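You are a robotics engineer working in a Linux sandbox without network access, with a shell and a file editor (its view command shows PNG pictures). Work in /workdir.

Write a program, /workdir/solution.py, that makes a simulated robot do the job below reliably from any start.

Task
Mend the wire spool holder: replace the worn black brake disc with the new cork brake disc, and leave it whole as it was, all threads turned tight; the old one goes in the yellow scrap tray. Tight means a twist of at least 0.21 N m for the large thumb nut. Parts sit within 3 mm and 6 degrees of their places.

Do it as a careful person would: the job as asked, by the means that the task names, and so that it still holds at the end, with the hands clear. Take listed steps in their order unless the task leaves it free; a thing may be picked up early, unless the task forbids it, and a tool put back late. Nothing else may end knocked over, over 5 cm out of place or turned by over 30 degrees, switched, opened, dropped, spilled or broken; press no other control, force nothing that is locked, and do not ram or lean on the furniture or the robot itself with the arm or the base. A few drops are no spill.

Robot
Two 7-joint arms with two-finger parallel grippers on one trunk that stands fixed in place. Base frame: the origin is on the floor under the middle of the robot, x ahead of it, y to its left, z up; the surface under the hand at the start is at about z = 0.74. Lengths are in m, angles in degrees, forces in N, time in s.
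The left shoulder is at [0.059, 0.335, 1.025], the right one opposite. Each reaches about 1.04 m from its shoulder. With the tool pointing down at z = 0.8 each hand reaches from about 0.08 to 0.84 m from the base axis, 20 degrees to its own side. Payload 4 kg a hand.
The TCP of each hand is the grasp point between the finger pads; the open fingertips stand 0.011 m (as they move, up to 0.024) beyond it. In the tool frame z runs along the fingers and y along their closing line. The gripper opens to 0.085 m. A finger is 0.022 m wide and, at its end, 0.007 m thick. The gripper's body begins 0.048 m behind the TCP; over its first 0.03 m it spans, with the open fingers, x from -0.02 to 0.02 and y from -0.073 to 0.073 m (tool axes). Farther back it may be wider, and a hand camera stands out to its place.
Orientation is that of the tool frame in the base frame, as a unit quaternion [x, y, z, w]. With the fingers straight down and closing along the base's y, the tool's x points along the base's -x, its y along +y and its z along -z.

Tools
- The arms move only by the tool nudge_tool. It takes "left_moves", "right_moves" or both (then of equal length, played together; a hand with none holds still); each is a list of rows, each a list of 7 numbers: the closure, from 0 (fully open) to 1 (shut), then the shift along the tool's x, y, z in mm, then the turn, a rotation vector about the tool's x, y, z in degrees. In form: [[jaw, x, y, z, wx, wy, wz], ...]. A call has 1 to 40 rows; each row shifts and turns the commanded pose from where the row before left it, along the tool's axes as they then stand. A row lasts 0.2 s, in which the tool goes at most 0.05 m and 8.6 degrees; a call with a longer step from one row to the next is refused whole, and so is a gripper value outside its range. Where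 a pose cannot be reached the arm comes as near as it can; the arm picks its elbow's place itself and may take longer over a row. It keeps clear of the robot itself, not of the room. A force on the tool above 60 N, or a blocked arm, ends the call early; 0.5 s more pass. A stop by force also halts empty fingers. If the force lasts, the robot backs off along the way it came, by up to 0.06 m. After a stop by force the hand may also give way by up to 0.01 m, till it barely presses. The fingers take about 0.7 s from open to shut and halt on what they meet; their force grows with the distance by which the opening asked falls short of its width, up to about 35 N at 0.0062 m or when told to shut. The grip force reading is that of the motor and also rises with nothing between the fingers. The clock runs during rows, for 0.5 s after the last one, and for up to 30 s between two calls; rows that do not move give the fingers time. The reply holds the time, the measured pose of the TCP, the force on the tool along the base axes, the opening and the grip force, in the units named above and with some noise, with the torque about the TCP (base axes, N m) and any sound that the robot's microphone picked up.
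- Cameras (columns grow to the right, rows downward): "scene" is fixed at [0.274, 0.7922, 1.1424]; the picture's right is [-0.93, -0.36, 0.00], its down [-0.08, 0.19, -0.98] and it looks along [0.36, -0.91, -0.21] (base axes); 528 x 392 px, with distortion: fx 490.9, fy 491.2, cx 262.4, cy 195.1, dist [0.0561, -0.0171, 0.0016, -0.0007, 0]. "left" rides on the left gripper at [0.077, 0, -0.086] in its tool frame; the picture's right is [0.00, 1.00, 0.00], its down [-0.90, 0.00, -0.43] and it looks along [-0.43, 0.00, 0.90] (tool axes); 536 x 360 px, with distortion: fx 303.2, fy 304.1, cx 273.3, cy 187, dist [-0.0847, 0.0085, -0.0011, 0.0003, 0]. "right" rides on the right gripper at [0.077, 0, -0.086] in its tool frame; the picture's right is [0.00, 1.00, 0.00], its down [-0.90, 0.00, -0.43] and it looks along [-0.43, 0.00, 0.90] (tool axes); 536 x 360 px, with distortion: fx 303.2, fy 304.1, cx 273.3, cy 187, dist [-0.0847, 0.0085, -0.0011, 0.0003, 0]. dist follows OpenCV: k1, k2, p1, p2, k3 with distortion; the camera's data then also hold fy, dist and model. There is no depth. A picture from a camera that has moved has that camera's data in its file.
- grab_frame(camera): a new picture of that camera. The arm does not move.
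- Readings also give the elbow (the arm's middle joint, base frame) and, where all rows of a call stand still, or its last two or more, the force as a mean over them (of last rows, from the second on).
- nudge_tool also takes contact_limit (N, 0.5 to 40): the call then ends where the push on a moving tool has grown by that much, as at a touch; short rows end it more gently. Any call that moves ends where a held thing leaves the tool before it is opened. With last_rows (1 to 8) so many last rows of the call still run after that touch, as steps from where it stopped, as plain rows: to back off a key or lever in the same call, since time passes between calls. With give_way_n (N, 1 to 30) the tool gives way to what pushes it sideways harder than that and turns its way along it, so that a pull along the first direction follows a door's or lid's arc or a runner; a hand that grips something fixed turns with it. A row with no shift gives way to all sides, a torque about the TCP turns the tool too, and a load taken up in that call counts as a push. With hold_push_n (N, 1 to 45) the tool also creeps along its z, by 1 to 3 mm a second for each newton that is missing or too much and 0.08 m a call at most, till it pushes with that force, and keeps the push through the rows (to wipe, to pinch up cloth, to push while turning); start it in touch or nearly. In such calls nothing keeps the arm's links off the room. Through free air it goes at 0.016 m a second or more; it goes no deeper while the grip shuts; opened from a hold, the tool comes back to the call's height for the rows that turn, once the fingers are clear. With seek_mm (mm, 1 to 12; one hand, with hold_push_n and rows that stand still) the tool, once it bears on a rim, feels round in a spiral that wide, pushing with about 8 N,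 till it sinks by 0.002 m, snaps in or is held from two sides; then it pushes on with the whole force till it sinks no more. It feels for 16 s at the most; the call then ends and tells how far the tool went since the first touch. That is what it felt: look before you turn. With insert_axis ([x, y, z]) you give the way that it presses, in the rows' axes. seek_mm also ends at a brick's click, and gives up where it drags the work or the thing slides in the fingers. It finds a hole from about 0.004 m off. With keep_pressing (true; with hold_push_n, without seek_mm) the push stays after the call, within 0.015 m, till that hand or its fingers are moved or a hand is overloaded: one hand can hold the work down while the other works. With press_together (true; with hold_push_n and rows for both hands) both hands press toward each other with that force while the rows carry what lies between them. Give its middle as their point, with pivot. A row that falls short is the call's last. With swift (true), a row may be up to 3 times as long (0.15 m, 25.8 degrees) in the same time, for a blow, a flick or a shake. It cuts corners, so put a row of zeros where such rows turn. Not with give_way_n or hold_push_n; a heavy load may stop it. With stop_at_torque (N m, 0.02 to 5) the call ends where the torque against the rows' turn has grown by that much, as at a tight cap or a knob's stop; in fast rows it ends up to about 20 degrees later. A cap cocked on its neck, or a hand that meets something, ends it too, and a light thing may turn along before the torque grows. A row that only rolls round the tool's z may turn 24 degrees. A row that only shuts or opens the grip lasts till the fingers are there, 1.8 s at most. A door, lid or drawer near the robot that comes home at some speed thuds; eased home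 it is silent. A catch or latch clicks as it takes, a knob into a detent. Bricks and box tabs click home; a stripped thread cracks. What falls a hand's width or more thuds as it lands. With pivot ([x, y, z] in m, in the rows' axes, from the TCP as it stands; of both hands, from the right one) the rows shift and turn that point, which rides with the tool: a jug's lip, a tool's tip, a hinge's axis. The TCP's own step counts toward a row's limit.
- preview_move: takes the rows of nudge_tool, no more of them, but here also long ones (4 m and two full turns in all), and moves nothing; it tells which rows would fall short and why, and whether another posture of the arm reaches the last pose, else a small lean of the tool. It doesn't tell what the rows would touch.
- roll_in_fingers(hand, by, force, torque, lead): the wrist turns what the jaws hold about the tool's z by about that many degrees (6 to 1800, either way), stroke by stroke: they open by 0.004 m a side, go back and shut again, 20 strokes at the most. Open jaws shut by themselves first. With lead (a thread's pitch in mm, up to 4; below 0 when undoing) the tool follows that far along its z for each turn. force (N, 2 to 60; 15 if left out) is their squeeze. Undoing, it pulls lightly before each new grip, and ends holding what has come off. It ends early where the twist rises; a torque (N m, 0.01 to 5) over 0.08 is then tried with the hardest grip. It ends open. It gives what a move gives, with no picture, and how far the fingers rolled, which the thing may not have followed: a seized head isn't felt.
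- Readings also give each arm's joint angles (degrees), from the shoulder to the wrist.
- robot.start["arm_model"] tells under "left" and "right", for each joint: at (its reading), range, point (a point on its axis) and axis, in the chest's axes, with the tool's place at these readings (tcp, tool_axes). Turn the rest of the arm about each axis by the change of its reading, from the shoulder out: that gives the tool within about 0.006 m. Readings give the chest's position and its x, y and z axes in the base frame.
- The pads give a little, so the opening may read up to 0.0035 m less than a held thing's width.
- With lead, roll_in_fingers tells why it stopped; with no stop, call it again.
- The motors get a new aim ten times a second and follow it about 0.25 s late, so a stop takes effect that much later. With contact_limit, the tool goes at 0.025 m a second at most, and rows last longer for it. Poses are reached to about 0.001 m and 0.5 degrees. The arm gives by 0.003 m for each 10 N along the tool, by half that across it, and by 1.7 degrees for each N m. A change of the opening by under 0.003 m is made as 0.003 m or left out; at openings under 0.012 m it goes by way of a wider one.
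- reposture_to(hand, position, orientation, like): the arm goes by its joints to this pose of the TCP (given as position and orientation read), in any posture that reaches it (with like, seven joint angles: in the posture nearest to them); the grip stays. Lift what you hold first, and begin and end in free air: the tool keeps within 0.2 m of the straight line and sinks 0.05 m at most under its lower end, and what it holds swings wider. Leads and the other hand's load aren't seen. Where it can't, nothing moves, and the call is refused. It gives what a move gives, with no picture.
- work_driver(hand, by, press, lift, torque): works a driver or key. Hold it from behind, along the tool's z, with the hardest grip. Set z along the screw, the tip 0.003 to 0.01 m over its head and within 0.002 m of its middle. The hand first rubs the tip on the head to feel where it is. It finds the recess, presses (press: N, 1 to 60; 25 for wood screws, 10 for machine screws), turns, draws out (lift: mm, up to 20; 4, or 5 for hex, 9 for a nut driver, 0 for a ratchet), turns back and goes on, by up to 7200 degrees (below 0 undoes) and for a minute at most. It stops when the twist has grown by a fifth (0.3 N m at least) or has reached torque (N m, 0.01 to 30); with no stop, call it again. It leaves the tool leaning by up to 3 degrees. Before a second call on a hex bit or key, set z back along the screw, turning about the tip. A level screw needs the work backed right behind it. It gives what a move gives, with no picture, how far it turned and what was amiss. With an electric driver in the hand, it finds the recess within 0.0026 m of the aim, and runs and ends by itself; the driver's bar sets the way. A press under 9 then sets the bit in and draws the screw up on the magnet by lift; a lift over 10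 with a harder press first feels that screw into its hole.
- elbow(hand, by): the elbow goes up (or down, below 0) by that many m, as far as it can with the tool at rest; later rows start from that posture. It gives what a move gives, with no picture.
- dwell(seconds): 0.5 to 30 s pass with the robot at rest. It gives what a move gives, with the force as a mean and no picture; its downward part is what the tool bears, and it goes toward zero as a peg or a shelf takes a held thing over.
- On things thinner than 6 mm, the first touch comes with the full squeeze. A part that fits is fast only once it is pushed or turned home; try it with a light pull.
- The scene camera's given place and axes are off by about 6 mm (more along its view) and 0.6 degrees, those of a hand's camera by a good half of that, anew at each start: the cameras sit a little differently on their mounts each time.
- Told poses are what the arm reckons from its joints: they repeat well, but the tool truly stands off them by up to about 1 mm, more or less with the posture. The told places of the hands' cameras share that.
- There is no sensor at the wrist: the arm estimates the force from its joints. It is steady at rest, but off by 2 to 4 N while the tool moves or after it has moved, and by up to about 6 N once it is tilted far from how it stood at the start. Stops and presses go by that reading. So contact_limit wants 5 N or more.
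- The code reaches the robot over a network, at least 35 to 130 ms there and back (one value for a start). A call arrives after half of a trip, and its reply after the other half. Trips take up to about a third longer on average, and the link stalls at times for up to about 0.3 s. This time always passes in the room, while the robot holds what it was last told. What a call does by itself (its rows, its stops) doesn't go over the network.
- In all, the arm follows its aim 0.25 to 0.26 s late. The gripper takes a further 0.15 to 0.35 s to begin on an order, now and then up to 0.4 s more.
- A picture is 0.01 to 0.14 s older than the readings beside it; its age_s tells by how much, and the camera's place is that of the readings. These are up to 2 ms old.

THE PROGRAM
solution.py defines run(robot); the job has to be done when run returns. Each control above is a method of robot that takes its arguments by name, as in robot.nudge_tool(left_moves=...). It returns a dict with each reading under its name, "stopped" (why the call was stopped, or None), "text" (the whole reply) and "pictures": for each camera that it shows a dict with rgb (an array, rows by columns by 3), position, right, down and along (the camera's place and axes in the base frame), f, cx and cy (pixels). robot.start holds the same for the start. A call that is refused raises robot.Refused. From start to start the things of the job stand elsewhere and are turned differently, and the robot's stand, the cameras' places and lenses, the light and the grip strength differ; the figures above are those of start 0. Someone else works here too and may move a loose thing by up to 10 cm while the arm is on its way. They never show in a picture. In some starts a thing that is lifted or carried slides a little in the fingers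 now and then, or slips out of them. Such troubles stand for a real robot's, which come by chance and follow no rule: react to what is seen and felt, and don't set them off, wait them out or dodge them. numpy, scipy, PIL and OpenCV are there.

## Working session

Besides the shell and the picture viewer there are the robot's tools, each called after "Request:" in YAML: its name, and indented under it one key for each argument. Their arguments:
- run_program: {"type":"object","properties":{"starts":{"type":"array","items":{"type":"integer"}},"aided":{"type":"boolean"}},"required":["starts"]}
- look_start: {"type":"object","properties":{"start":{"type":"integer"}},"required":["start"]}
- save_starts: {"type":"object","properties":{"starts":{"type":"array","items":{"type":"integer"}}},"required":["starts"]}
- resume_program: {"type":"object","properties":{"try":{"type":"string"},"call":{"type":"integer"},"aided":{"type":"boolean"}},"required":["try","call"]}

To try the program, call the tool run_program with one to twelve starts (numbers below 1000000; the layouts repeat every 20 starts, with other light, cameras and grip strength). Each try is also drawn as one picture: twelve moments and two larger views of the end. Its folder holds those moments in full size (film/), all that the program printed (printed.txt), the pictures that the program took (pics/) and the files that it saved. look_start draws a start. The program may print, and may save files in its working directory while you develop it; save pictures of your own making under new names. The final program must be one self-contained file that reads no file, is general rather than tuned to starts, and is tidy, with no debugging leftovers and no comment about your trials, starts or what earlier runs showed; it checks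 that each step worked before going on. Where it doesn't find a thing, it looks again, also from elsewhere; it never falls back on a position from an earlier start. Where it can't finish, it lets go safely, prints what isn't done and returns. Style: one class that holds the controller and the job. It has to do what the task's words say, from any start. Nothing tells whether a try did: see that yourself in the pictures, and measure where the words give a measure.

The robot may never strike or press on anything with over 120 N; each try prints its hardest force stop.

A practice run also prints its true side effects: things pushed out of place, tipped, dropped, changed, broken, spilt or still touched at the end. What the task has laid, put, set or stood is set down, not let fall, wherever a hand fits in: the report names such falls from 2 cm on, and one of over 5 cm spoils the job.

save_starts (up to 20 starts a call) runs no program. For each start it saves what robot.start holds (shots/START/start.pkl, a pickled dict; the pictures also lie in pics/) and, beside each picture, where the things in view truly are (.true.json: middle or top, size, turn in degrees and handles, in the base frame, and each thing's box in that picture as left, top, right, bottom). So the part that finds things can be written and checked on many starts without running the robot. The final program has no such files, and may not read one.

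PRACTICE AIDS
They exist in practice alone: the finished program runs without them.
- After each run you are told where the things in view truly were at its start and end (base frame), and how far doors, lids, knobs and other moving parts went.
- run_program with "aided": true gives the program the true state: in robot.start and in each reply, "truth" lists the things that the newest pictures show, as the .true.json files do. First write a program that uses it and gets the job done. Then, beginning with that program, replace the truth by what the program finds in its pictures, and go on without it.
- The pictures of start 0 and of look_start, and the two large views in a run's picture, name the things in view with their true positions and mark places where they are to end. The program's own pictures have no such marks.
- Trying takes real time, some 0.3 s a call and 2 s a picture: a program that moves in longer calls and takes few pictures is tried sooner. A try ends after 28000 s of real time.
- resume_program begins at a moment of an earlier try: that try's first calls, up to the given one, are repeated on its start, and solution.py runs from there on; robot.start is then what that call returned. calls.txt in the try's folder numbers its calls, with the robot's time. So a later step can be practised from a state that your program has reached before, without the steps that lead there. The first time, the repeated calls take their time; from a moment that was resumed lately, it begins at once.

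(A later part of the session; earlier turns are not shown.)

Request:
resume_program:
  try: "025_start42"
  call: 278
  aided: true

```text
start 42: the program ran to its end; ended at 1324 s after 515 calls; force stops 0; side effects: none; picture: runs/028_start42/film.png
truly, at the start (base frame, m): spool holder foot middle [0.551, 0.077, 0.831], turned -116.0 degrees; cork brake disc middle [0.489, 0.253, 0.756], turned -27.0 degrees; brass carrier plate middle [0.551, 0.077, 0.8], turned -116.0 degrees; small blue spool middle [0.551, 0.077, 0.831], turned -116.0 degrees; red clamp collar middle [0.551, 0.077, 0.864], turned -116.0 degrees; brake spring middle [0.551, 0.077, 0.882], turned -116.0 degrees; large thumb nut middle [0.551, 0.077, 0.9], turned -116.0 degrees; worn black brake disc middle [0.551, 0.077, 0.792], turned -116.0 degrees; scrap tray top [0.595, -0.122, 0.756], turned -88.0 degrees; spool holder board middle [0.588, 0.068, 0.746], turned -88.0 degrees
truly, at the end (base frame, m): spool holder foot middle [0.552, 0.076, 0.831], turned -116.0 degrees; cork brake disc middle [0.552, 0.076, 0.792], turned -92.0 degrees; brass carrier plate middle [0.552, 0.076, 0.8], turned -116.0 degrees; small blue spool middle [0.552, 0.076, 0.831], turned -124.0 degrees; red clamp collar middle [0.552, 0.076, 0.864], turned -116.0 degrees; brake spring middle [0.551, 0.076, 0.882], turned 113.0 degrees; large thumb nut middle [0.552, 0.076, 0.9], turned -99.0 degrees; worn black brake disc middle [0.575, -0.139, 0.76], turned -123.0 degrees; scrap tray top [0.583, -0.119, 0.756], turned -87.0 degrees; spool holder board middle [0.588, 0.068, 0.746], turned -88.0 degrees
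Setback: the spring has got away.
The cork disc is fitted, the nut is tight and the worn disc lies in the tray.
clock 1324.3 looks 86 calls 515
```

```bash
cd /workdir; grep -v "\. nudge\|\. elbow\|> travel\|LOOK\|fit_holder\|spindle_tip\|heading_for\|look_at_holder\|go_home\|reposture" runs/028_start42/log.txt | sed -n '22,200p' | cut -c1-200 | grep -v "find_on_spindle.*None" | awk '/put_on (plate|spool|collar)/{s=1} /put_on spring/{s=0} !s'; grep -A12 "> tighten_nut" runs/028_start42/log.txt | tail -3; grep "roll_in" runs/028_start42/log.txt | cut -c1-280
```

```text
  545.8 #53     > search spring fn
  556.7 #61      < fit_any_way_up spring <at=[0.4855 0.3666 0.7615] axis=[ 0.8543 -0.5198 -0.0022] support=0.7802>  cpu 1.2
  556.7 #61      > examine spring [0.4855 0.3666 0.7615]
  572.6 #72       < fit_any_way_up spring <at=[0.4869 0.3664 0.7607] axis=[ 0.8536 -0.5209  0.0001] support=0.6886>  cpu 3.5
  572.6 #72      < examine <at=[0.4869 0.3664 0.7607] axis=[ 0.8536 -0.5209  0.0001] support=0.6886> ERR [-1.1  0.4 -0.3] tilt 90 cpu 3.7
  572.6 #72     < search <at=[0.4869 0.3664 0.7607] axis=[ 0.8536 -0.5209  0.0001] support=0.6886>  cpu 4.9
  572.6 #72    > put_on cork disc
  572.6 #72     > pick cork disc
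  572.6 #72      > rearrange cork disc
  572.6 #72       > take cork disc -40 -1 0
  582.0 #76        < find_part cork disc <at=[0.5077 0.164  0.769 ] axis=[-0.498   0.2448  0.8319] support=0.9608> ERR [-0.3  1.   0. ] tilt 34 cpu 0.1
  583.2 #78        < find_part cork disc <at=[0.5076 0.164  0.769 ] axis=[-0.4974  0.2461  0.8319] support=0.9608> ERR [-0.4  1.   0. ] tilt 34 cpu 0.1
  592.2 #86        < find_part cork disc <at=[0.5077 0.164  0.769 ] axis=[-0.4984  0.2439  0.8319] support=0.9314> ERR [-0.3  1.   0. ] tilt 34 cpu 0.1
  594.2 #87       < take True  cpu 0.3
  594.2 #87       > park -33.94
  594.2 #87        < free_spot (<at=[0.558 0.218 0.756] axis=[0. 0. 1.]>,-120)  cpu 0.7
  594.2 #87        > set_down [0.558 0.218 0.756] 0.752 -120 -33.94
  601.6 #92         < check_hold [0.     0.0009 0.    ] ERR [0.7 1.6 0.2] tilt 9 cpu 0.1
  605.7 #95         < check_hold [0.0003 0.0005 0.    ] ERR [0.8 1.7 0.3] tilt 9 cpu 0.1
  608.0 #98         < check_hold [0.0001 0.0001 0.    ] ERR [-0.   2.7  0.3] tilt 9 cpu 0.1
  611.1 #102        < find_part cork disc <at=[0.558  0.2159 0.756 ] axis=[0. 0. 1.] support=1> ERR [-1.  -0.1  0. ] tilt 0 cpu 0.1
  611.1 #102      > examine cork disc [0.558  0.2159 0.756 ]
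  628.4 #114       < fit_any_way_up cork disc <at=[0.5577 0.2166 0.756 ] axis=[0. 0. 1.] support=0.9672>  cpu 4.0
  628.4 #114      < examine <at=[0.5577 0.2166 0.756 ] axis=[0. 0. 1.] support=0.9672> ERR [-1.3  0.6  0. ] tilt 0 cpu 4.2
  628.4 #114     > take cork disc -90 55
  643.4 #119      < find_part cork disc <at=[0.5579 0.2174 0.756 ] axis=[0. 0. 1.] support=0.9619> ERR [-1.1  1.4  0. ] tilt 0 cpu 0.1
  644.6 #121      < find_part cork disc <at=[0.5579 0.2174 0.756 ] axis=[0. 0. 1.] support=0.9714> ERR [-1.1  1.4  0. ] tilt 0 cpu 0.1
  649.7 #126      < find_part cork disc <at=[0.5581 0.2174 0.756 ] axis=[0. 0. 1.] support=0.8952> ERR [-0.9  1.4  0. ] tilt 0 cpu 0.1
  651.5 #127     < take True  cpu 0.3
  651.5 #127    > lower_onto_spindle -90 0.788
  656.6 #132     < check_hold [0.0001 0.0003 0.    ] ERR [-0.9  1.1  0.5] tilt 0 cpu 0.1
  673.8 #140    < find_on_spindle cork disc <at=[0.5508 0.0778 0.7921] axis=[0. 0. 1.] support=0.9512> ERR [-1.2  1.8  0.1] tilt 0 cpu 0.1
  800.6 #232   > put_on spring
  800.6 #232    > pick spring
  800.6 #232     > rearrange spring
  800.6 #232      > take spring -31.39 -23 0
  808.5 #237       < find_part spring <at=[0.4871 0.3664 0.7607] axis=[ 0.8654 -0.5011  0.0001] support=0.6667> ERR [-0.9  0.4 -0.3] tilt 90 cpu 0.1
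  809.7 #239       < find_part spring <at=[0.487  0.3663 0.7607] axis=[ 0.8612 -0.5083  0.0001] support=0.6222> ERR [-1.   0.3 -0.3] tilt 90 cpu 0.1
  818.1 #247       < find_part spring <at=[0.4863 0.3668 0.7607] axis=[ 0.8677 -0.497   0.0001] support=0.7789> ERR [-1.7  0.8 -0.3] tilt 90 cpu 0.1
  819.4 #248      < take True  cpu 0.6
  819.4 #248      > park 65
  819.4 #248       < free_spot (<at=[0.462 0.194 0.763] axis=[0. 0. 1.]>,-90)  cpu 0.3
  819.4 #248       > set_down [0.462 0.194 0.763] 0.752 -90 65
  828.7 #254        < check_hold [-0.0011  0.0017  0.    ] ERR [-0.7  1.4 -2.1] tilt 3 cpu 0.1
  835.1 #259        < find_part spring <at=[0.4609 0.1973 0.763 ] axis=[0. 0. 1.] support=0.8> ERR [-1.1  1.3  0. ] tilt 0 cpu 0.1
  835.1 #259      > examine spring [0.4609 0.1973 0.763 ]
  853.4 #271       < fit_any_way_up spring <at=[0.4608 0.1964 0.763 ] axis=[0. 0. 1.] support=0.7872>  cpu 3.7
  853.4 #271      < examine <at=[0.4608 0.1964 0.763 ] axis=[0. 0. 1.] support=0.7872> ERR [-1.2  0.4  0. ] tilt 0 cpu 3.9
  853.4 #271     > take spring -90 55
  869.4 #276      < find_part spring <at=[0.6275 0.0093 0.763 ] axis=[0. 0. 1.] support=0.68> ERR [ 184.5 -263.7    0. ] tilt 0 cpu 0.3
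  869.4 #276     < take False  cpu 0.3
  869.4 #276     > take spring -120 55
  877.1 #281      < find_part spring <at=[ 0.5995 -0.1058  0.767 ] axis=[0. 0. 1.] support=0.6164> ERR [ 156.5 -378.8    4. ] tilt 0 cpu 0.2
  877.1 #281     < take False  cpu 0.5
  877.1 #281     > rearrange spring
  877.1 #281      > drag_clear spring
  890.3 #287      > examine spring [ 0.5625 -0.0905  0.767 ]
  904.4 #295       < fit_any_way_up spring <at=[ 0.5615 -0.1043  0.7689] axis=[0.0663 0.3833 0.9213] support=0.6094>  cpu 2.5
  904.4 #295      < examine <at=[ 0.5615 -0.1043  0.7689] axis=[0.0663 0.3833 0.9213] support=0.6094> ERR [ 118.5 -377.3    5.9] tilt 0 cpu 2.7
  904.4 #295     > rearrange spring
  904.4 #295      > drag_clear spring
  921.2 #301      > examine spring [ 0.5768 -0.1412  0.767 ]
  921.2 #301       < fit_any_way_up spring <at=[ 0.5768 -0.1412  0.767 ] axis=[0. 0. 1.] support=0>  cpu 0.0
  921.2 #301     ! rearrange the spring has got away
  921.2 #301    ! pick the spring has got away
  921.2 #301   ! put_on the spring has got away
  921.2 #301   > recover
  937.6 #310    < find_holder <at=[0.5508 0.0774 0.    ] yaw=-116 support=0.7359>  cpu 1.3
  937.6 #310    < find_tray <at=[ 0.579 -0.114  0.   ] yaw=-90 half=[0.059 0.048] area=1763> ERR [  -4.    5. -756.] tilt None cpu 0.0
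  937.6 #310    < find_part nut <at=[0.6057 0.2951 0.759 ] axis=[ 0.  0. -1.] support=0.7752> ERR [-1.3  1.1  0. ] tilt 180 cpu 0.1
  937.6 #310    < find_part worn disc <at=[ 0.574  -0.1379  0.76  ] axis=[0. 0. 1.] support=0.955> ERR [0.  1.1 0. ] tilt 0 cpu 0.1
  937.6 #310   > find_fallen spring
  947.3 #315    > search spring fn
  958.3 #323     < fit_any_way_up spring <at=[ 0.5637 -0.1231  0.7702] axis=[ 0.3016 -0.3625  0.8818] support=0.7333>  cpu 1.2
  958.3 #323     > examine spring [ 0.5637 -0.1231  0.7702]
  965.8 #328      < fit_any_way_up spring <at=[ 0.5684 -0.1235  0.767 ] axis=[0. 0. 1.] support=0.48>  cpu 1.3
  965.8 #328     < fit_any_way_up spring <at=[ 0.6038 -0.0416  0.7658] axis=[0.2006 0.3136 0.9281] support=0.7848>  cpu 1.3
  965.8 #328     < fit_any_way_up spring <at=[0.6241 0.031  0.7615] axis=[-0.6368 -0.771  -0.0003] support=0.75>  cpu 1.1
  965.8 #328     > examine spring [0.6241 0.031  0.7615]
  987.4 #338      < fit_any_way_up spring <at=[0.6111 0.0161 0.7609] axis=[ 0.919  -0.3943  0.0013] support=0.2468>  cpu 3.5
  987.4 #338     < fit_any_way_up spring <at=[0.5351 0.0809 0.7859] axis=[0.2099 0.3191 0.9242] support=0.6875>  cpu 0.9
  987.4 #338     < fit_any_way_up spring <at=[0.4417 0.2731 0.763 ] axis=[0. 0. 1.] support=0.7549>  cpu 1.1
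  987.4 #338     > examine spring [0.4417 0.2731 0.763 ]
 1007.3 #348      < fit_any_way_up spring <at=[0.4421 0.2737 0.763 ] axis=[0. 0. 1.] support=0.7027>  cpu 3.6
 1007.3 #348     < examine <at=[0.4421 0.2737 0.763 ] axis=[0. 0. 1.] support=0.7027> ERR [-0.9  0.7  0. ] tilt 0 cpu 3.8
 1007.3 #348    < search <at=[0.4421 0.2737 0.763 ] axis=[0. 0. 1.] support=0.7027>  cpu 14.6
 1007.3 #348   > put_on spring
 1007.3 #348    > pick spring
 1007.3 #348     > take spring -90 55
 1022.2 #353      < find_part spring <at=[0.4424 0.2746 0.763 ] axis=[0. 0. 1.] support=0.7353> ERR [-0.6  1.6  0. ] tilt 0 cpu 0.1
 1023.4 #355      < find_part spring <at=[0.4424 0.2746 0.763 ] axis=[0. 0. 1.] support=0.7549> ERR [-0.6  1.6  0. ] tilt 0 cpu 0.1
 1031.9 #363      < find_part spring <at=[0.4426 0.2747 0.763 ] axis=[0. 0. 1.] support=0.8218> ERR [-0.4  1.7  0. ] tilt 0 cpu 0.1
 1033.5 #364     < take True  cpu 0.4
 1033.5 #364    > lower_onto_spindle -90 0.871
 1039.3 #369     < check_hold [-0.0011  0.0002  0.    ] ERR [-0.4  1.3 -0.3] tilt 0 cpu 0.1
 1049.9 #377    < find_on_spindle spring <at=[0.5506 0.0778 0.8819] axis=[0. 0. 1.] support=0.866> ERR [-0.4  0.8 -0.1] tilt 0 cpu 0.1
 1049.9 #377   > start_nut
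 1049.9 #377    > pick nut
 1049.9 #377     > rearrange nut
 1049.9 #377      > take nut -90 65 0
 1058.2 #382       < find_part nut <at=[0.6061 0.2955 0.759 ] axis=[ 0.  0. -1.] support=0.7481> ERR [-0.9  1.5  0. ] tilt 180 cpu 0.1
 1059.4 #384       < find_part nut <at=[0.6061 0.2956 0.759 ] axis=[ 0.  0. -1.] support=0.7328> ERR [-0.9  1.6  0. ] tilt 180 cpu 0.1
 1063.7 #388       < find_part nut <at=[0.6061 0.2958 0.759 ] axis=[ 0.  0. -1.] support=0.6512> ERR [-0.9  1.8  0. ] tilt 180 cpu 0.1
 1065.3 #389      < take True  cpu 0.6
 1065.3 #389      > park -45
 1065.3 #389       < free_spot (<at=[0.462 0.194 0.759] axis=[0. 0. 1.]>,-120)  cpu 1.0
 1065.3 #389       > set_down [0.462 0.194 0.759] 0.752 -120 -45
 1074.4 #395        < check_hold [0.0001 0.0012 0.    ] ERR [-0.2  1.1  1.6] tilt 70 cpu 0.1
 1079.9 #398      > examine nut [0.4614 0.1955 0.759 ]
 1097.5 #410       < fit_any_way_up nut <at=[0.456  0.1776 0.759 ] axis=[0. 0. 1.] support=0.8814>  cpu 7.3
 1097.5 #410      < examine <at=[0.456  0.1776 0.759 ] axis=[0. 0. 1.] support=0.8814> ERR [-1.   0.6  0. ] tilt 0 cpu 7.5
 1097.5 #410     > take nut -90 0
 1112.2 #414      < find_part nut <at=[0.4564 0.1779 0.759 ] axis=[0. 0. 1.] support=0.9167> ERR [-0.6  0.9  0. ] tilt 0 cpu 0.1
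 1113.5 #416      < find_part nut <at=[0.4564 0.1779 0.759 ] axis=[0. 0. 1.] support=0.9286> ERR [-0.6  0.9  0. ] tilt 0 cpu 0.1
 1121.7 #424      < find_part nut <at=[0.4565 0.1777 0.759 ] axis=[0. 0. 1.] support=0.9873> ERR [-0.5  0.7  0. ] tilt 0 cpu 0.1
 1123.7 #425     < take True  cpu 0.4
 1131.3 #429    > lower_onto_spindle 110 0.9005
 1133.2 #432     < check_hold [-0.0007  0.0008  0.    ] ERR [-0.2  0.9 -0.2] tilt 0 cpu 0.1
 1143.4 #438    > thread_holds
 1145.2 #440    < thread_holds True  cpu 0.0
 1245.8 #488   > tighten_nut
 1245.8 #488    > reach_round_nut 0
 1253.5 #492     < find_on_spindle nut <at=[0.5508 0.0774 0.9001] axis=[0. 0. 1.] support=0.942> ERR [-1.2  1.4 -0.9] tilt 0 cpu 0.1
 1253.5 #492     < find_on_spindle nut <at=[0.5509 0.0774 0.9004] axis=[0. 0. 1.] support=0.9143> ERR [-1.1  1.4 -0.6] tilt 0 cpu 0.1
 1260.7 #498    < reach_round_nut <at=[0.5508 0.0774 0.9001] axis=[0. 0. 1.] support=0.942>  cpu 0.7
 1280.2 #499    . roll_in_fingers 0 torque=0.35 [0.5519, 0.0765, 0.9167] F [-1.2, 0.9, 0.3] w 0.048 J [2, 49, -52, 73, 38, 75, 105] the twist at the wrist rose to the torque asked for
 1293.1 #500    . roll_in_fingers 0 torque=0.45 [0.5522, 0.0765, 0.9166] F [-2.0, 0.2, -0.7] w 0.046 J [1, 50, -54, 73, 40, 76, 115] the twist at the wrist rose to the torque asked for
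 1305.6 #501    . roll_in_fingers 0 torque=0.45 [0.5524, 0.0766, 0.9167] F [-1.5, -0.5, 0.0] w 0.046 J [1, 50, -55, 73, 41, 76, 120] the twist at the wrist rose to the torque asked for
 1314.3 #507    < find_on_spindle nut <at=[0.5513 0.0772 0.8999] axis=[0. 0. 1.] support=0.9412> ERR [-0.7  1.2 -0.1] tilt 0 cpu 0.1
 1314.3 #507   > check_scrap
 1314.3 #507    > search worn disc fn
 1324.3 #515     < find_tray <at=[ 0.579 -0.114  0.   ] yaw=-90 half=[0.059 0.048] area=1788> ERR [  -4.    5. -756.] tilt None cpu 0.0
 1324.3 #515     < find_part worn disc <at=[ 0.5742 -0.1383  0.76  ] axis=[0. 0. 1.] support=0.9459> ERR [-0.8  0.7  0. ] tilt 0 cpu 0.1
 1324.3 #515    < search <at=[ 0.5742 -0.1383  0.76  ] axis=[0. 0. 1.] support=0.9459>  cpu 0.1
 1324.3 #515   < check_scrap True  cpu 0.1
 1253.5 #492     < find_on_spindle nut <at=[0.5509 0.0774 0.9004] axis=[0. 0. 1.] support=0.9143> ERR [-1.1  1.4 -0.6] tilt 0 cpu 0.1
 1253.5 #492     < find_on_spindle nut None  cpu 0.1
 1254.9 #493     . nudge_tool 1 [0.5509, 0.077, 0.95] F [0.2, -0.5, -1.1] w 0.0444 J [16, 39, -21, 71, 14, 73, -36] 
 1280.2 #499    . roll_in_fingers 0 torque=0.35 [0.5519, 0.0765, 0.9167] F [-1.2, 0.9, 0.3] w 0.048 J [2, 49, -52, 73, 38, 75, 105] the twist at the wrist rose to the torque asked for
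 1293.1 #500    . roll_in_fingers 0 torque=0.45 [0.5522, 0.0765, 0.9166] F [-2.0, 0.2, -0.7] w 0.046 J [1, 50, -54, 73, 40, 76, 115] the twist at the wrist rose to the torque asked for
 1305.6 #501    . roll_in_fingers 0 torque=0.45 [0.5524, 0.0766, 0.9167] F [-1.5, -0.5, 0.0] w 0.046 J [1, 50, -55, 73, 41, 76, 120] the twist at the wrist rose to the torque asked for
```

```bash
cd /workdir; wc -l src/*.py; cat src/00_head.py src/10_arm.py
```

```text
  121 src/00_head.py
  160 src/10_arm.py
  147 src/15_shapes.py
  328 src/20_see.py
  148 src/30_plan.py
  336 src/40_hand.py
  185 src/50_job.py
 1425 total
"""Replace the worn brake disc of a wire spool holder.

The left arm undoes the thumb nut, lays the parts of the stack out on the board, puts the worn disc
in the scrap tray, builds the stack up again on the cork disc and tightens the nut. All places come
from the left hand's camera, by fitting the known shapes to the edges in its pictures.

Lengths are in m and angles in degrees. The tool's orientation is a heading (where the camera's side
of the hand faces, about the base's z) and a tilt (how far the fingers lean that way from straight down).
"""
from contextlib import suppress
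from types import SimpleNamespace

import cv2
import numpy as np
from scipy.spatial.transform import Rotation

UP = np.array([0.0, 0.0, 1.0])
FLAT = np.array([1.0, 1.0, 0.0])
SIDEWAYS = np.eye(3)[:2]

# The workplace.
BENCH_Z = 0.740
BOARD_Z = BENCH_Z + 0.012
TRAY_HALF = np.array([0.06, 0.05])
TRAY_FLOOR_Z = BOARD_Z + 0.004
TRAY_RIM_Z = BOARD_Z + 0.024
FOOT_HALF = np.array([0.0748, 0.0646])
FOOT_Z = BOARD_Z + 0.020
FOOT_BEVEL = 0.003
POST_AT = np.array([0.060, 0.050])
POST_Z = BOARD_Z + 0.115
SHOULDER_Z = BOARD_Z + 0.135
TIP_Z = BOARD_Z + 0.158
PITCH = 0.00125
THREAD_TURNS = 6.0
TWISTS = (0.35, 0.30)       # N m, asked in turn until the nut bears one
LAST_TWIST = 0.45           # N m, asked after that, since the arm only estimates the twist

# Round things. outline: (radius, height) from the underside up; seat: the underside's height on the
# holder; width: what the fingers close on; lift: the least height of the fingers over the underside.
PARTS = {
    "nut": SimpleNamespace(
        outline=[(0.0095, 0), (0.0095, 0.004), (0.01585, 0.004), (0.01585, 0.014)],
        hole=0.004, seat=BOARD_Z + 0.141, width=0.032, lift=0.002),
    "spring": SimpleNamespace(
        outline=[(0.0095, 0), (0.0095, 0.022)],
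        hole=0.0078, seat=BOARD_Z + 0.119, width=0.019, lift=0.002),
    "collar": SimpleNamespace(
        outline=[(0.0189, 0), (0.0189, 0.0085), (0.010, 0.014)],
        hole=0.0054, seat=BOARD_Z + 0.105, width=0.038, lift=0.001),
    "spool": SimpleNamespace(
        outline=[(0.0269, 0), (0.0269, 0.004), (0.025, 0.004), (0.025, 0.048), (0.0269, 0.048), (0.0269, 0.052)],
        hole=0.0054, seat=BOARD_Z + 0.053, width=0.054, lift=0.002),
    "plate": SimpleNamespace(
        outline=[(0.027, 0), (0.027, 0.009)],
        hole=0.0054, seat=BOARD_Z + 0.044, width=0.054, lift=0.001),
    "worn disc": SimpleNamespace(
        outline=[(0.0249, 0), (0.0249, 0.008)],
        hole=0.0054, seat=BOARD_Z + 0.036, width=0.050, lift=0.001),
    "cork disc": SimpleNamespace(
        outline=[(0.0249, 0), (0.0249, 0.008)],
        hole=0.0054, seat=BOARD_Z + 0.036, width=0.050, lift=0.001),
    "spindle": SimpleNamespace(
        outline=[(0.018, 0), (0.018, 0.016), (0.005, 0.016), (0.005, 0.114),
                 (0.004, 0.115), (0.004, 0.137), (0.0029, 0.138)],
        hole=0, seat=FOOT_Z),
    "post": SimpleNamespace(outline=[(0.0025, 0), (0.0025, 0.075)], hole=0, seat=FOOT_Z),
}
MENDED = ["cork disc", "plate", "spool", "collar", "spring", "nut"]
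ONE_WAY_UP = ("nut", "collar")

# Colours as log(red / green) and log(blue / green), less those of the board, and how much they vary.
BRASS = [(0.08, -0.52, 0.1), (-0.03, -0.35, 0.1), (-0.1, -0.18, 0.06)]      # from dull to gleaming
TINTS = {
    "board": [(0.0, 0.0, 0.05)], "bench": [(-0.33, 0.02, 0.08)], "foot": [(-0.17, 0.24, 0.06)],
    "tray": [(0.17, -0.98, 0.2)], "nut": BRASS, "spring": [(-0.05, 0.14, 0.06)],
    "collar": [(0.9, 0.1, 0.25)], "spool": [(-0.42, 0.69, 0.2)], "plate": BRASS,
    "worn disc": [(-0.04, 0.15, 0.07)], "cork disc": [(0.33, -0.45, 0.12)],
}
CELL = 0.002
GRID = np.stack(np.meshgrid(np.arange(0.15, 1.0, CELL), np.arange(-0.55, 0.8, CELL), [0.0]), -1)[:, :, 0]
EDGE = 0.03             # the least contrast that counts as an edge
BORNE_OUT = 0.45        # the share of a shape's edges that a picture has to show

# The hand.
FULL_OPENING = 0.0855
PAD_HALF = 0.011
KNUCKLE = np.array([[x, y, z] for x in (-0.02, 0.02) for y, z in ((0.06, -0.065), (0.008, -0.08))])
PLAY = 0.012            # how much wider than a part the fingers open round it
SLANT = 55.0            # the tilt at which the spindle passes in front of the hand and its camera
TRAY_TILTS = (42.0, 35.0, 28.0)     # the tilts at which the fingers' links clear the tray's rim
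TILTS = (-45.0, 65.0)   # the tilts at which the hand clears the board
HEADINGS = np.arange(-180.0, 91.0, 10.0)
HOME_HEADING = -90.0
STROKE = (-170.0, 110.0)
HOME_JOINTS = [0, 25, -25, 65, 10, 90, 150]
OVER_Z = TIP_Z + 0.04
LOOKOUT_Z = 1.09
LOOKOUTS = [(0.48, 0.18, -180.0, 0.0), (0.36, 0.05, -180.0, 0.0), (0.5, -0.05, -150.0, -10.0), (0.48, 0.45, -150.0, 0.0),
            (0.55, 0.3, -90.0, 25.0), (0.6, 0.1, -90.0, 10.0), (0.62, 0.12, 0.0, 35.0)]
STILL = [0.0] * 6
MOST_SETBACKS = 12


class SpoolHolderRepair:
    """The controller of the arms and the job. A step that does not work raises RuntimeError."""

    def __init__(self, robot):
        self.robot = robot
        self.reading = dict(robot.start)
        self.aim = self.pose()
        self.heading, self.tilt, self.jaw = -180.0, 0.0, 0.0
        self.mount = np.zeros(6)        # how far the camera sits from its told place: shift and turn
        self.white = None               # the board's colour in this light
        self.holder = self.board = self.tray = None
        self.stack = ["worn disc"] + MENDED[1:]
        self.loose = {}                 # the parts off the spindle, as last seen
        self.fallen = set()             # those of them that may lie anywhere and any way up
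        self.held = None                # the part in the fingers, in the tool's frame
        self.tight = False
        self.favoured = HOME_HEADING    # the heading to work at where there is a choice

    # ---------------------------------------------------------------- the arm

    @staticmethod
    def level(heading):
        return np.array([np.cos(np.radians(heading)), np.sin(np.radians(heading)), 0.0])

    @staticmethod
    def heading_of(way, near=-30.0):
        return near + (np.degrees(np.arctan2(way[1], way[0])) - near + 180.0) % 360.0 - 180.0

    def axes(self, heading, tilt):
        ahead, lean = self.level(heading), np.radians(tilt)
        x = ahead * np.cos(lean) + UP * np.sin(lean)
        z = ahead * np.sin(lean) - UP * np.cos(lean)
        return np.column_stack([x, np.cross(z, x), z])

    def call(self, control, **arguments):
        try:
            reply = getattr(self.robot, control)(**arguments)
        except self.robot.Refused as refusal:
            raise RuntimeError(f"{control} was refused: {refusal}") from refusal
        self.reading.update(reply)
        if self.held and (self.opening < PARTS[self.held.name].width - 0.007 or "left the tool" in (reply.get("stopped") or "")):
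            name, pose, self.held = self.held.name, self.in_hand(), None
            self.aim_here()
            self.miss(name, pose.at, f"the {name} slipped out of the fingers")
        return reply

    def pose(self, hand="left"):
        return (np.array(self.reading[hand + "_position"], float),
                Rotation.from_quat(self.reading[hand + "_orientation"]).as_matrix())

    @property
    def opening(self):
        return self.reading["left_gripper_width"]

    @staticmethod
    def rows_between(start, end, jaw):
        shift = end[0] - start[0]
        spin = Rotation.from_matrix(start[1].T @ end[1]).as_rotvec()
        count = int(max(1, np.ceil(np.linalg.norm(shift) / 0.045), np.ceil(np.degrees(np.linalg.norm(spin)) / 8.0)))
        rows = []
        for i in range(count):
            now = start[1] @ Rotation.from_rotvec(spin * i / count).as_matrix()
            rows.append([float(v) for v in (jaw, *(now.T @ shift * 1000 / count), *np.degrees(spin / count))])
        return rows

    def play(self, rows, hand="left", **options):
        """Plays rows of any number; returns why they were stopped, or None."""
        for first in range(0, len(rows), 40):
            stopped = self.call("nudge_tool", **{hand + "_moves": rows[first:first + 40]}, **options)["stopped"]
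            if stopped:
                return stopped
        return None

    def move(self, position, heading=None, tilt=None, step=0.035, **options):
        """Moves in a straight line; returns whether the tool got there."""
        heading = self.heading if heading is None else heading
        tilt = self.tilt if tilt is None else tilt
        start, position = self.aim[0], np.array(position, float)
        if np.linalg.norm(self.pose()[0] - start) > 0.0015:
            start = self.pose()[0]
        count = int(max(1, np.ceil(np.linalg.norm(position - start) / step),
                        np.ceil(np.hypot(heading - self.heading, tilt - self.tilt) / 7.5)))
        rows, last = [], (start, self.aim[1])
        for share in np.arange(1, count + 1) / count:
            now = (start + share * (position - start),
                   self.axes(self.heading + share * (heading - self.heading), self.tilt + share * (tilt - self.tilt)))
            rows += self.rows_between(last, now, self.jaw)
            last = now
        stopped = self.play(rows, **options)
        self.aim, self.heading, self.tilt = last, heading, tilt
        if stopped or np.linalg.norm(self.pose()[0] - position) > 0.006 or self.askew() > 4.0:
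            self.aim_here()
            return False
        return True

    def askew(self):
        return np.degrees(Rotation.from_matrix(self.pose()[1].T @ self.aim[1]).magnitude())

    def aim_here(self):
        """Takes the measured pose for the commanded one, as the robot does after a stop."""
        self.aim = self.pose()
        axes = self.aim[1]
        self.heading = self.heading_of(np.cross(UP, axes[:, 1]), near=-30.0 - self.reading["left_joint angles"][6])
        self.tilt = np.degrees(np.arctan2(axes[:, 2] @ self.level(self.heading), -axes[2, 2]))

    def settle(self, lever=(0.0, 0.0, 0.0)):
        """Corrects what the arm is short of its aim, judged at a point given in the tool's frame."""
        goal = self.aim[0] + self.aim[1] @ lever
        for _ in range(4):
            position, axes = self.pose()
            short, askew = goal - position - axes @ lever, self.askew() > 0.7
            if np.linalg.norm(short * [1.0, 1.0, 0.6]) < 0.0004 and not askew:
                return
            end = self.aim if askew else (position + 0.8 * short, axes)
            if self.play(self.rows_between((position, axes), end, self.jaw) + [[self.jaw] + STILL]):
                self.aim_here()
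                return

    def feel(self, rise, limit=7.0):
        """Moves slowly straight up or down until something pushes back; returns how far the tool went."""
        line, before = (self.aim, self.heading, self.tilt), self.pose()[0][2]
        if not self.move(self.aim[0] + rise * UP, step=0.005, contact_limit=limit):
            (start, axes), here = line[0], self.aim[0]
            if np.linalg.norm((here - start) * FLAT) < 0.003:
                self.aim, self.heading, self.tilt = (start * FLAT + here[2] * UP, axes), *line[1:]
        return abs(self.pose()[0][2] - before)

    def creep_to(self, z, limit=7.0):
        """Moves slowly up or down to a height that should be free to reach."""
        for _ in range(2):
            self.feel(z - self.aim[0][2], limit)
            if abs(self.pose()[0][2] - z) < 0.003:
                return
        raise RuntimeError("something is in the hand's way")

    def set_jaw(self, opening):
        self.jaw = float(np.clip(1.0 - opening / FULL_OPENING, 0.0, 1.0))

    def open_to(self, opening):
        self.set_jaw(opening)
        self.play([[self.jaw] + STILL])

    def roll(self, heading, pitch=0.0):
        """Turns the upright tool quickly about its own axis, along a thread; returns by how much it turned."""
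        before, count = self.heading, int(abs(heading - self.heading) / 23.0) + 1
        rise = pitch * (heading - before) / 360
        row = [self.jaw, 0.0, 0.0, float(-1000 * rise / count), 0.0, 0.0, float((before - heading) / count)]
        stopped = self.play([row] * count + [[self.jaw] + STILL])
        turned = self.aim[1] @ Rotation.from_euler("z", before - heading, degrees=True).as_matrix()
        self.aim, self.heading = (self.aim[0] + rise * UP, turned), heading
        if stopped or self.askew() > 4.0:
            self.aim_here()
        return abs(self.heading - before)

    def raise_elbow(self):
        """Keeps the elbow high, where it is clear of the bench and leaves the wrist its whole range."""
        if abs(self.reading["left_joint angles"][2]) > 25.0:
            self.call("elbow", hand="left", by=0.3)

    def tangled(self):
        """Whether the shoulder or the wrist has turned over, which leaves its joints little range."""
        joints = self.reading["left_joint angles"]
        return min(joints[1], joints[5]) < 0 or max(abs(joints[0]), abs(joints[4])) > 110.0

    def go_home(self):
        """Rises over everything and goes to the first lookout, with an empty hand in the arm's plain posture."""
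        x, y, heading, tilt = LOOKOUTS[0]
        if self.aim[0][2] < LOOKOUT_Z - 0.03:
            self.move(self.aim[0] * FLAT + max(self.aim[0][2], OVER_Z + 0.01) * UP)
            self.move([x, y, max(self.aim[0][2], OVER_Z + 0.01)], heading, tilt)
            self.move([x, y, LOOKOUT_Z])
        if not self.held:
            with suppress(RuntimeError):
                self.call("reposture_to", hand="left", position=[x, y, LOOKOUT_Z], like=HOME_JOINTS,
                          orientation=Rotation.from_matrix(self.axes(heading, tilt)).as_quat().tolist())
            self.aim_here()
        self.move([x, y, LOOKOUT_Z], heading, tilt)
```

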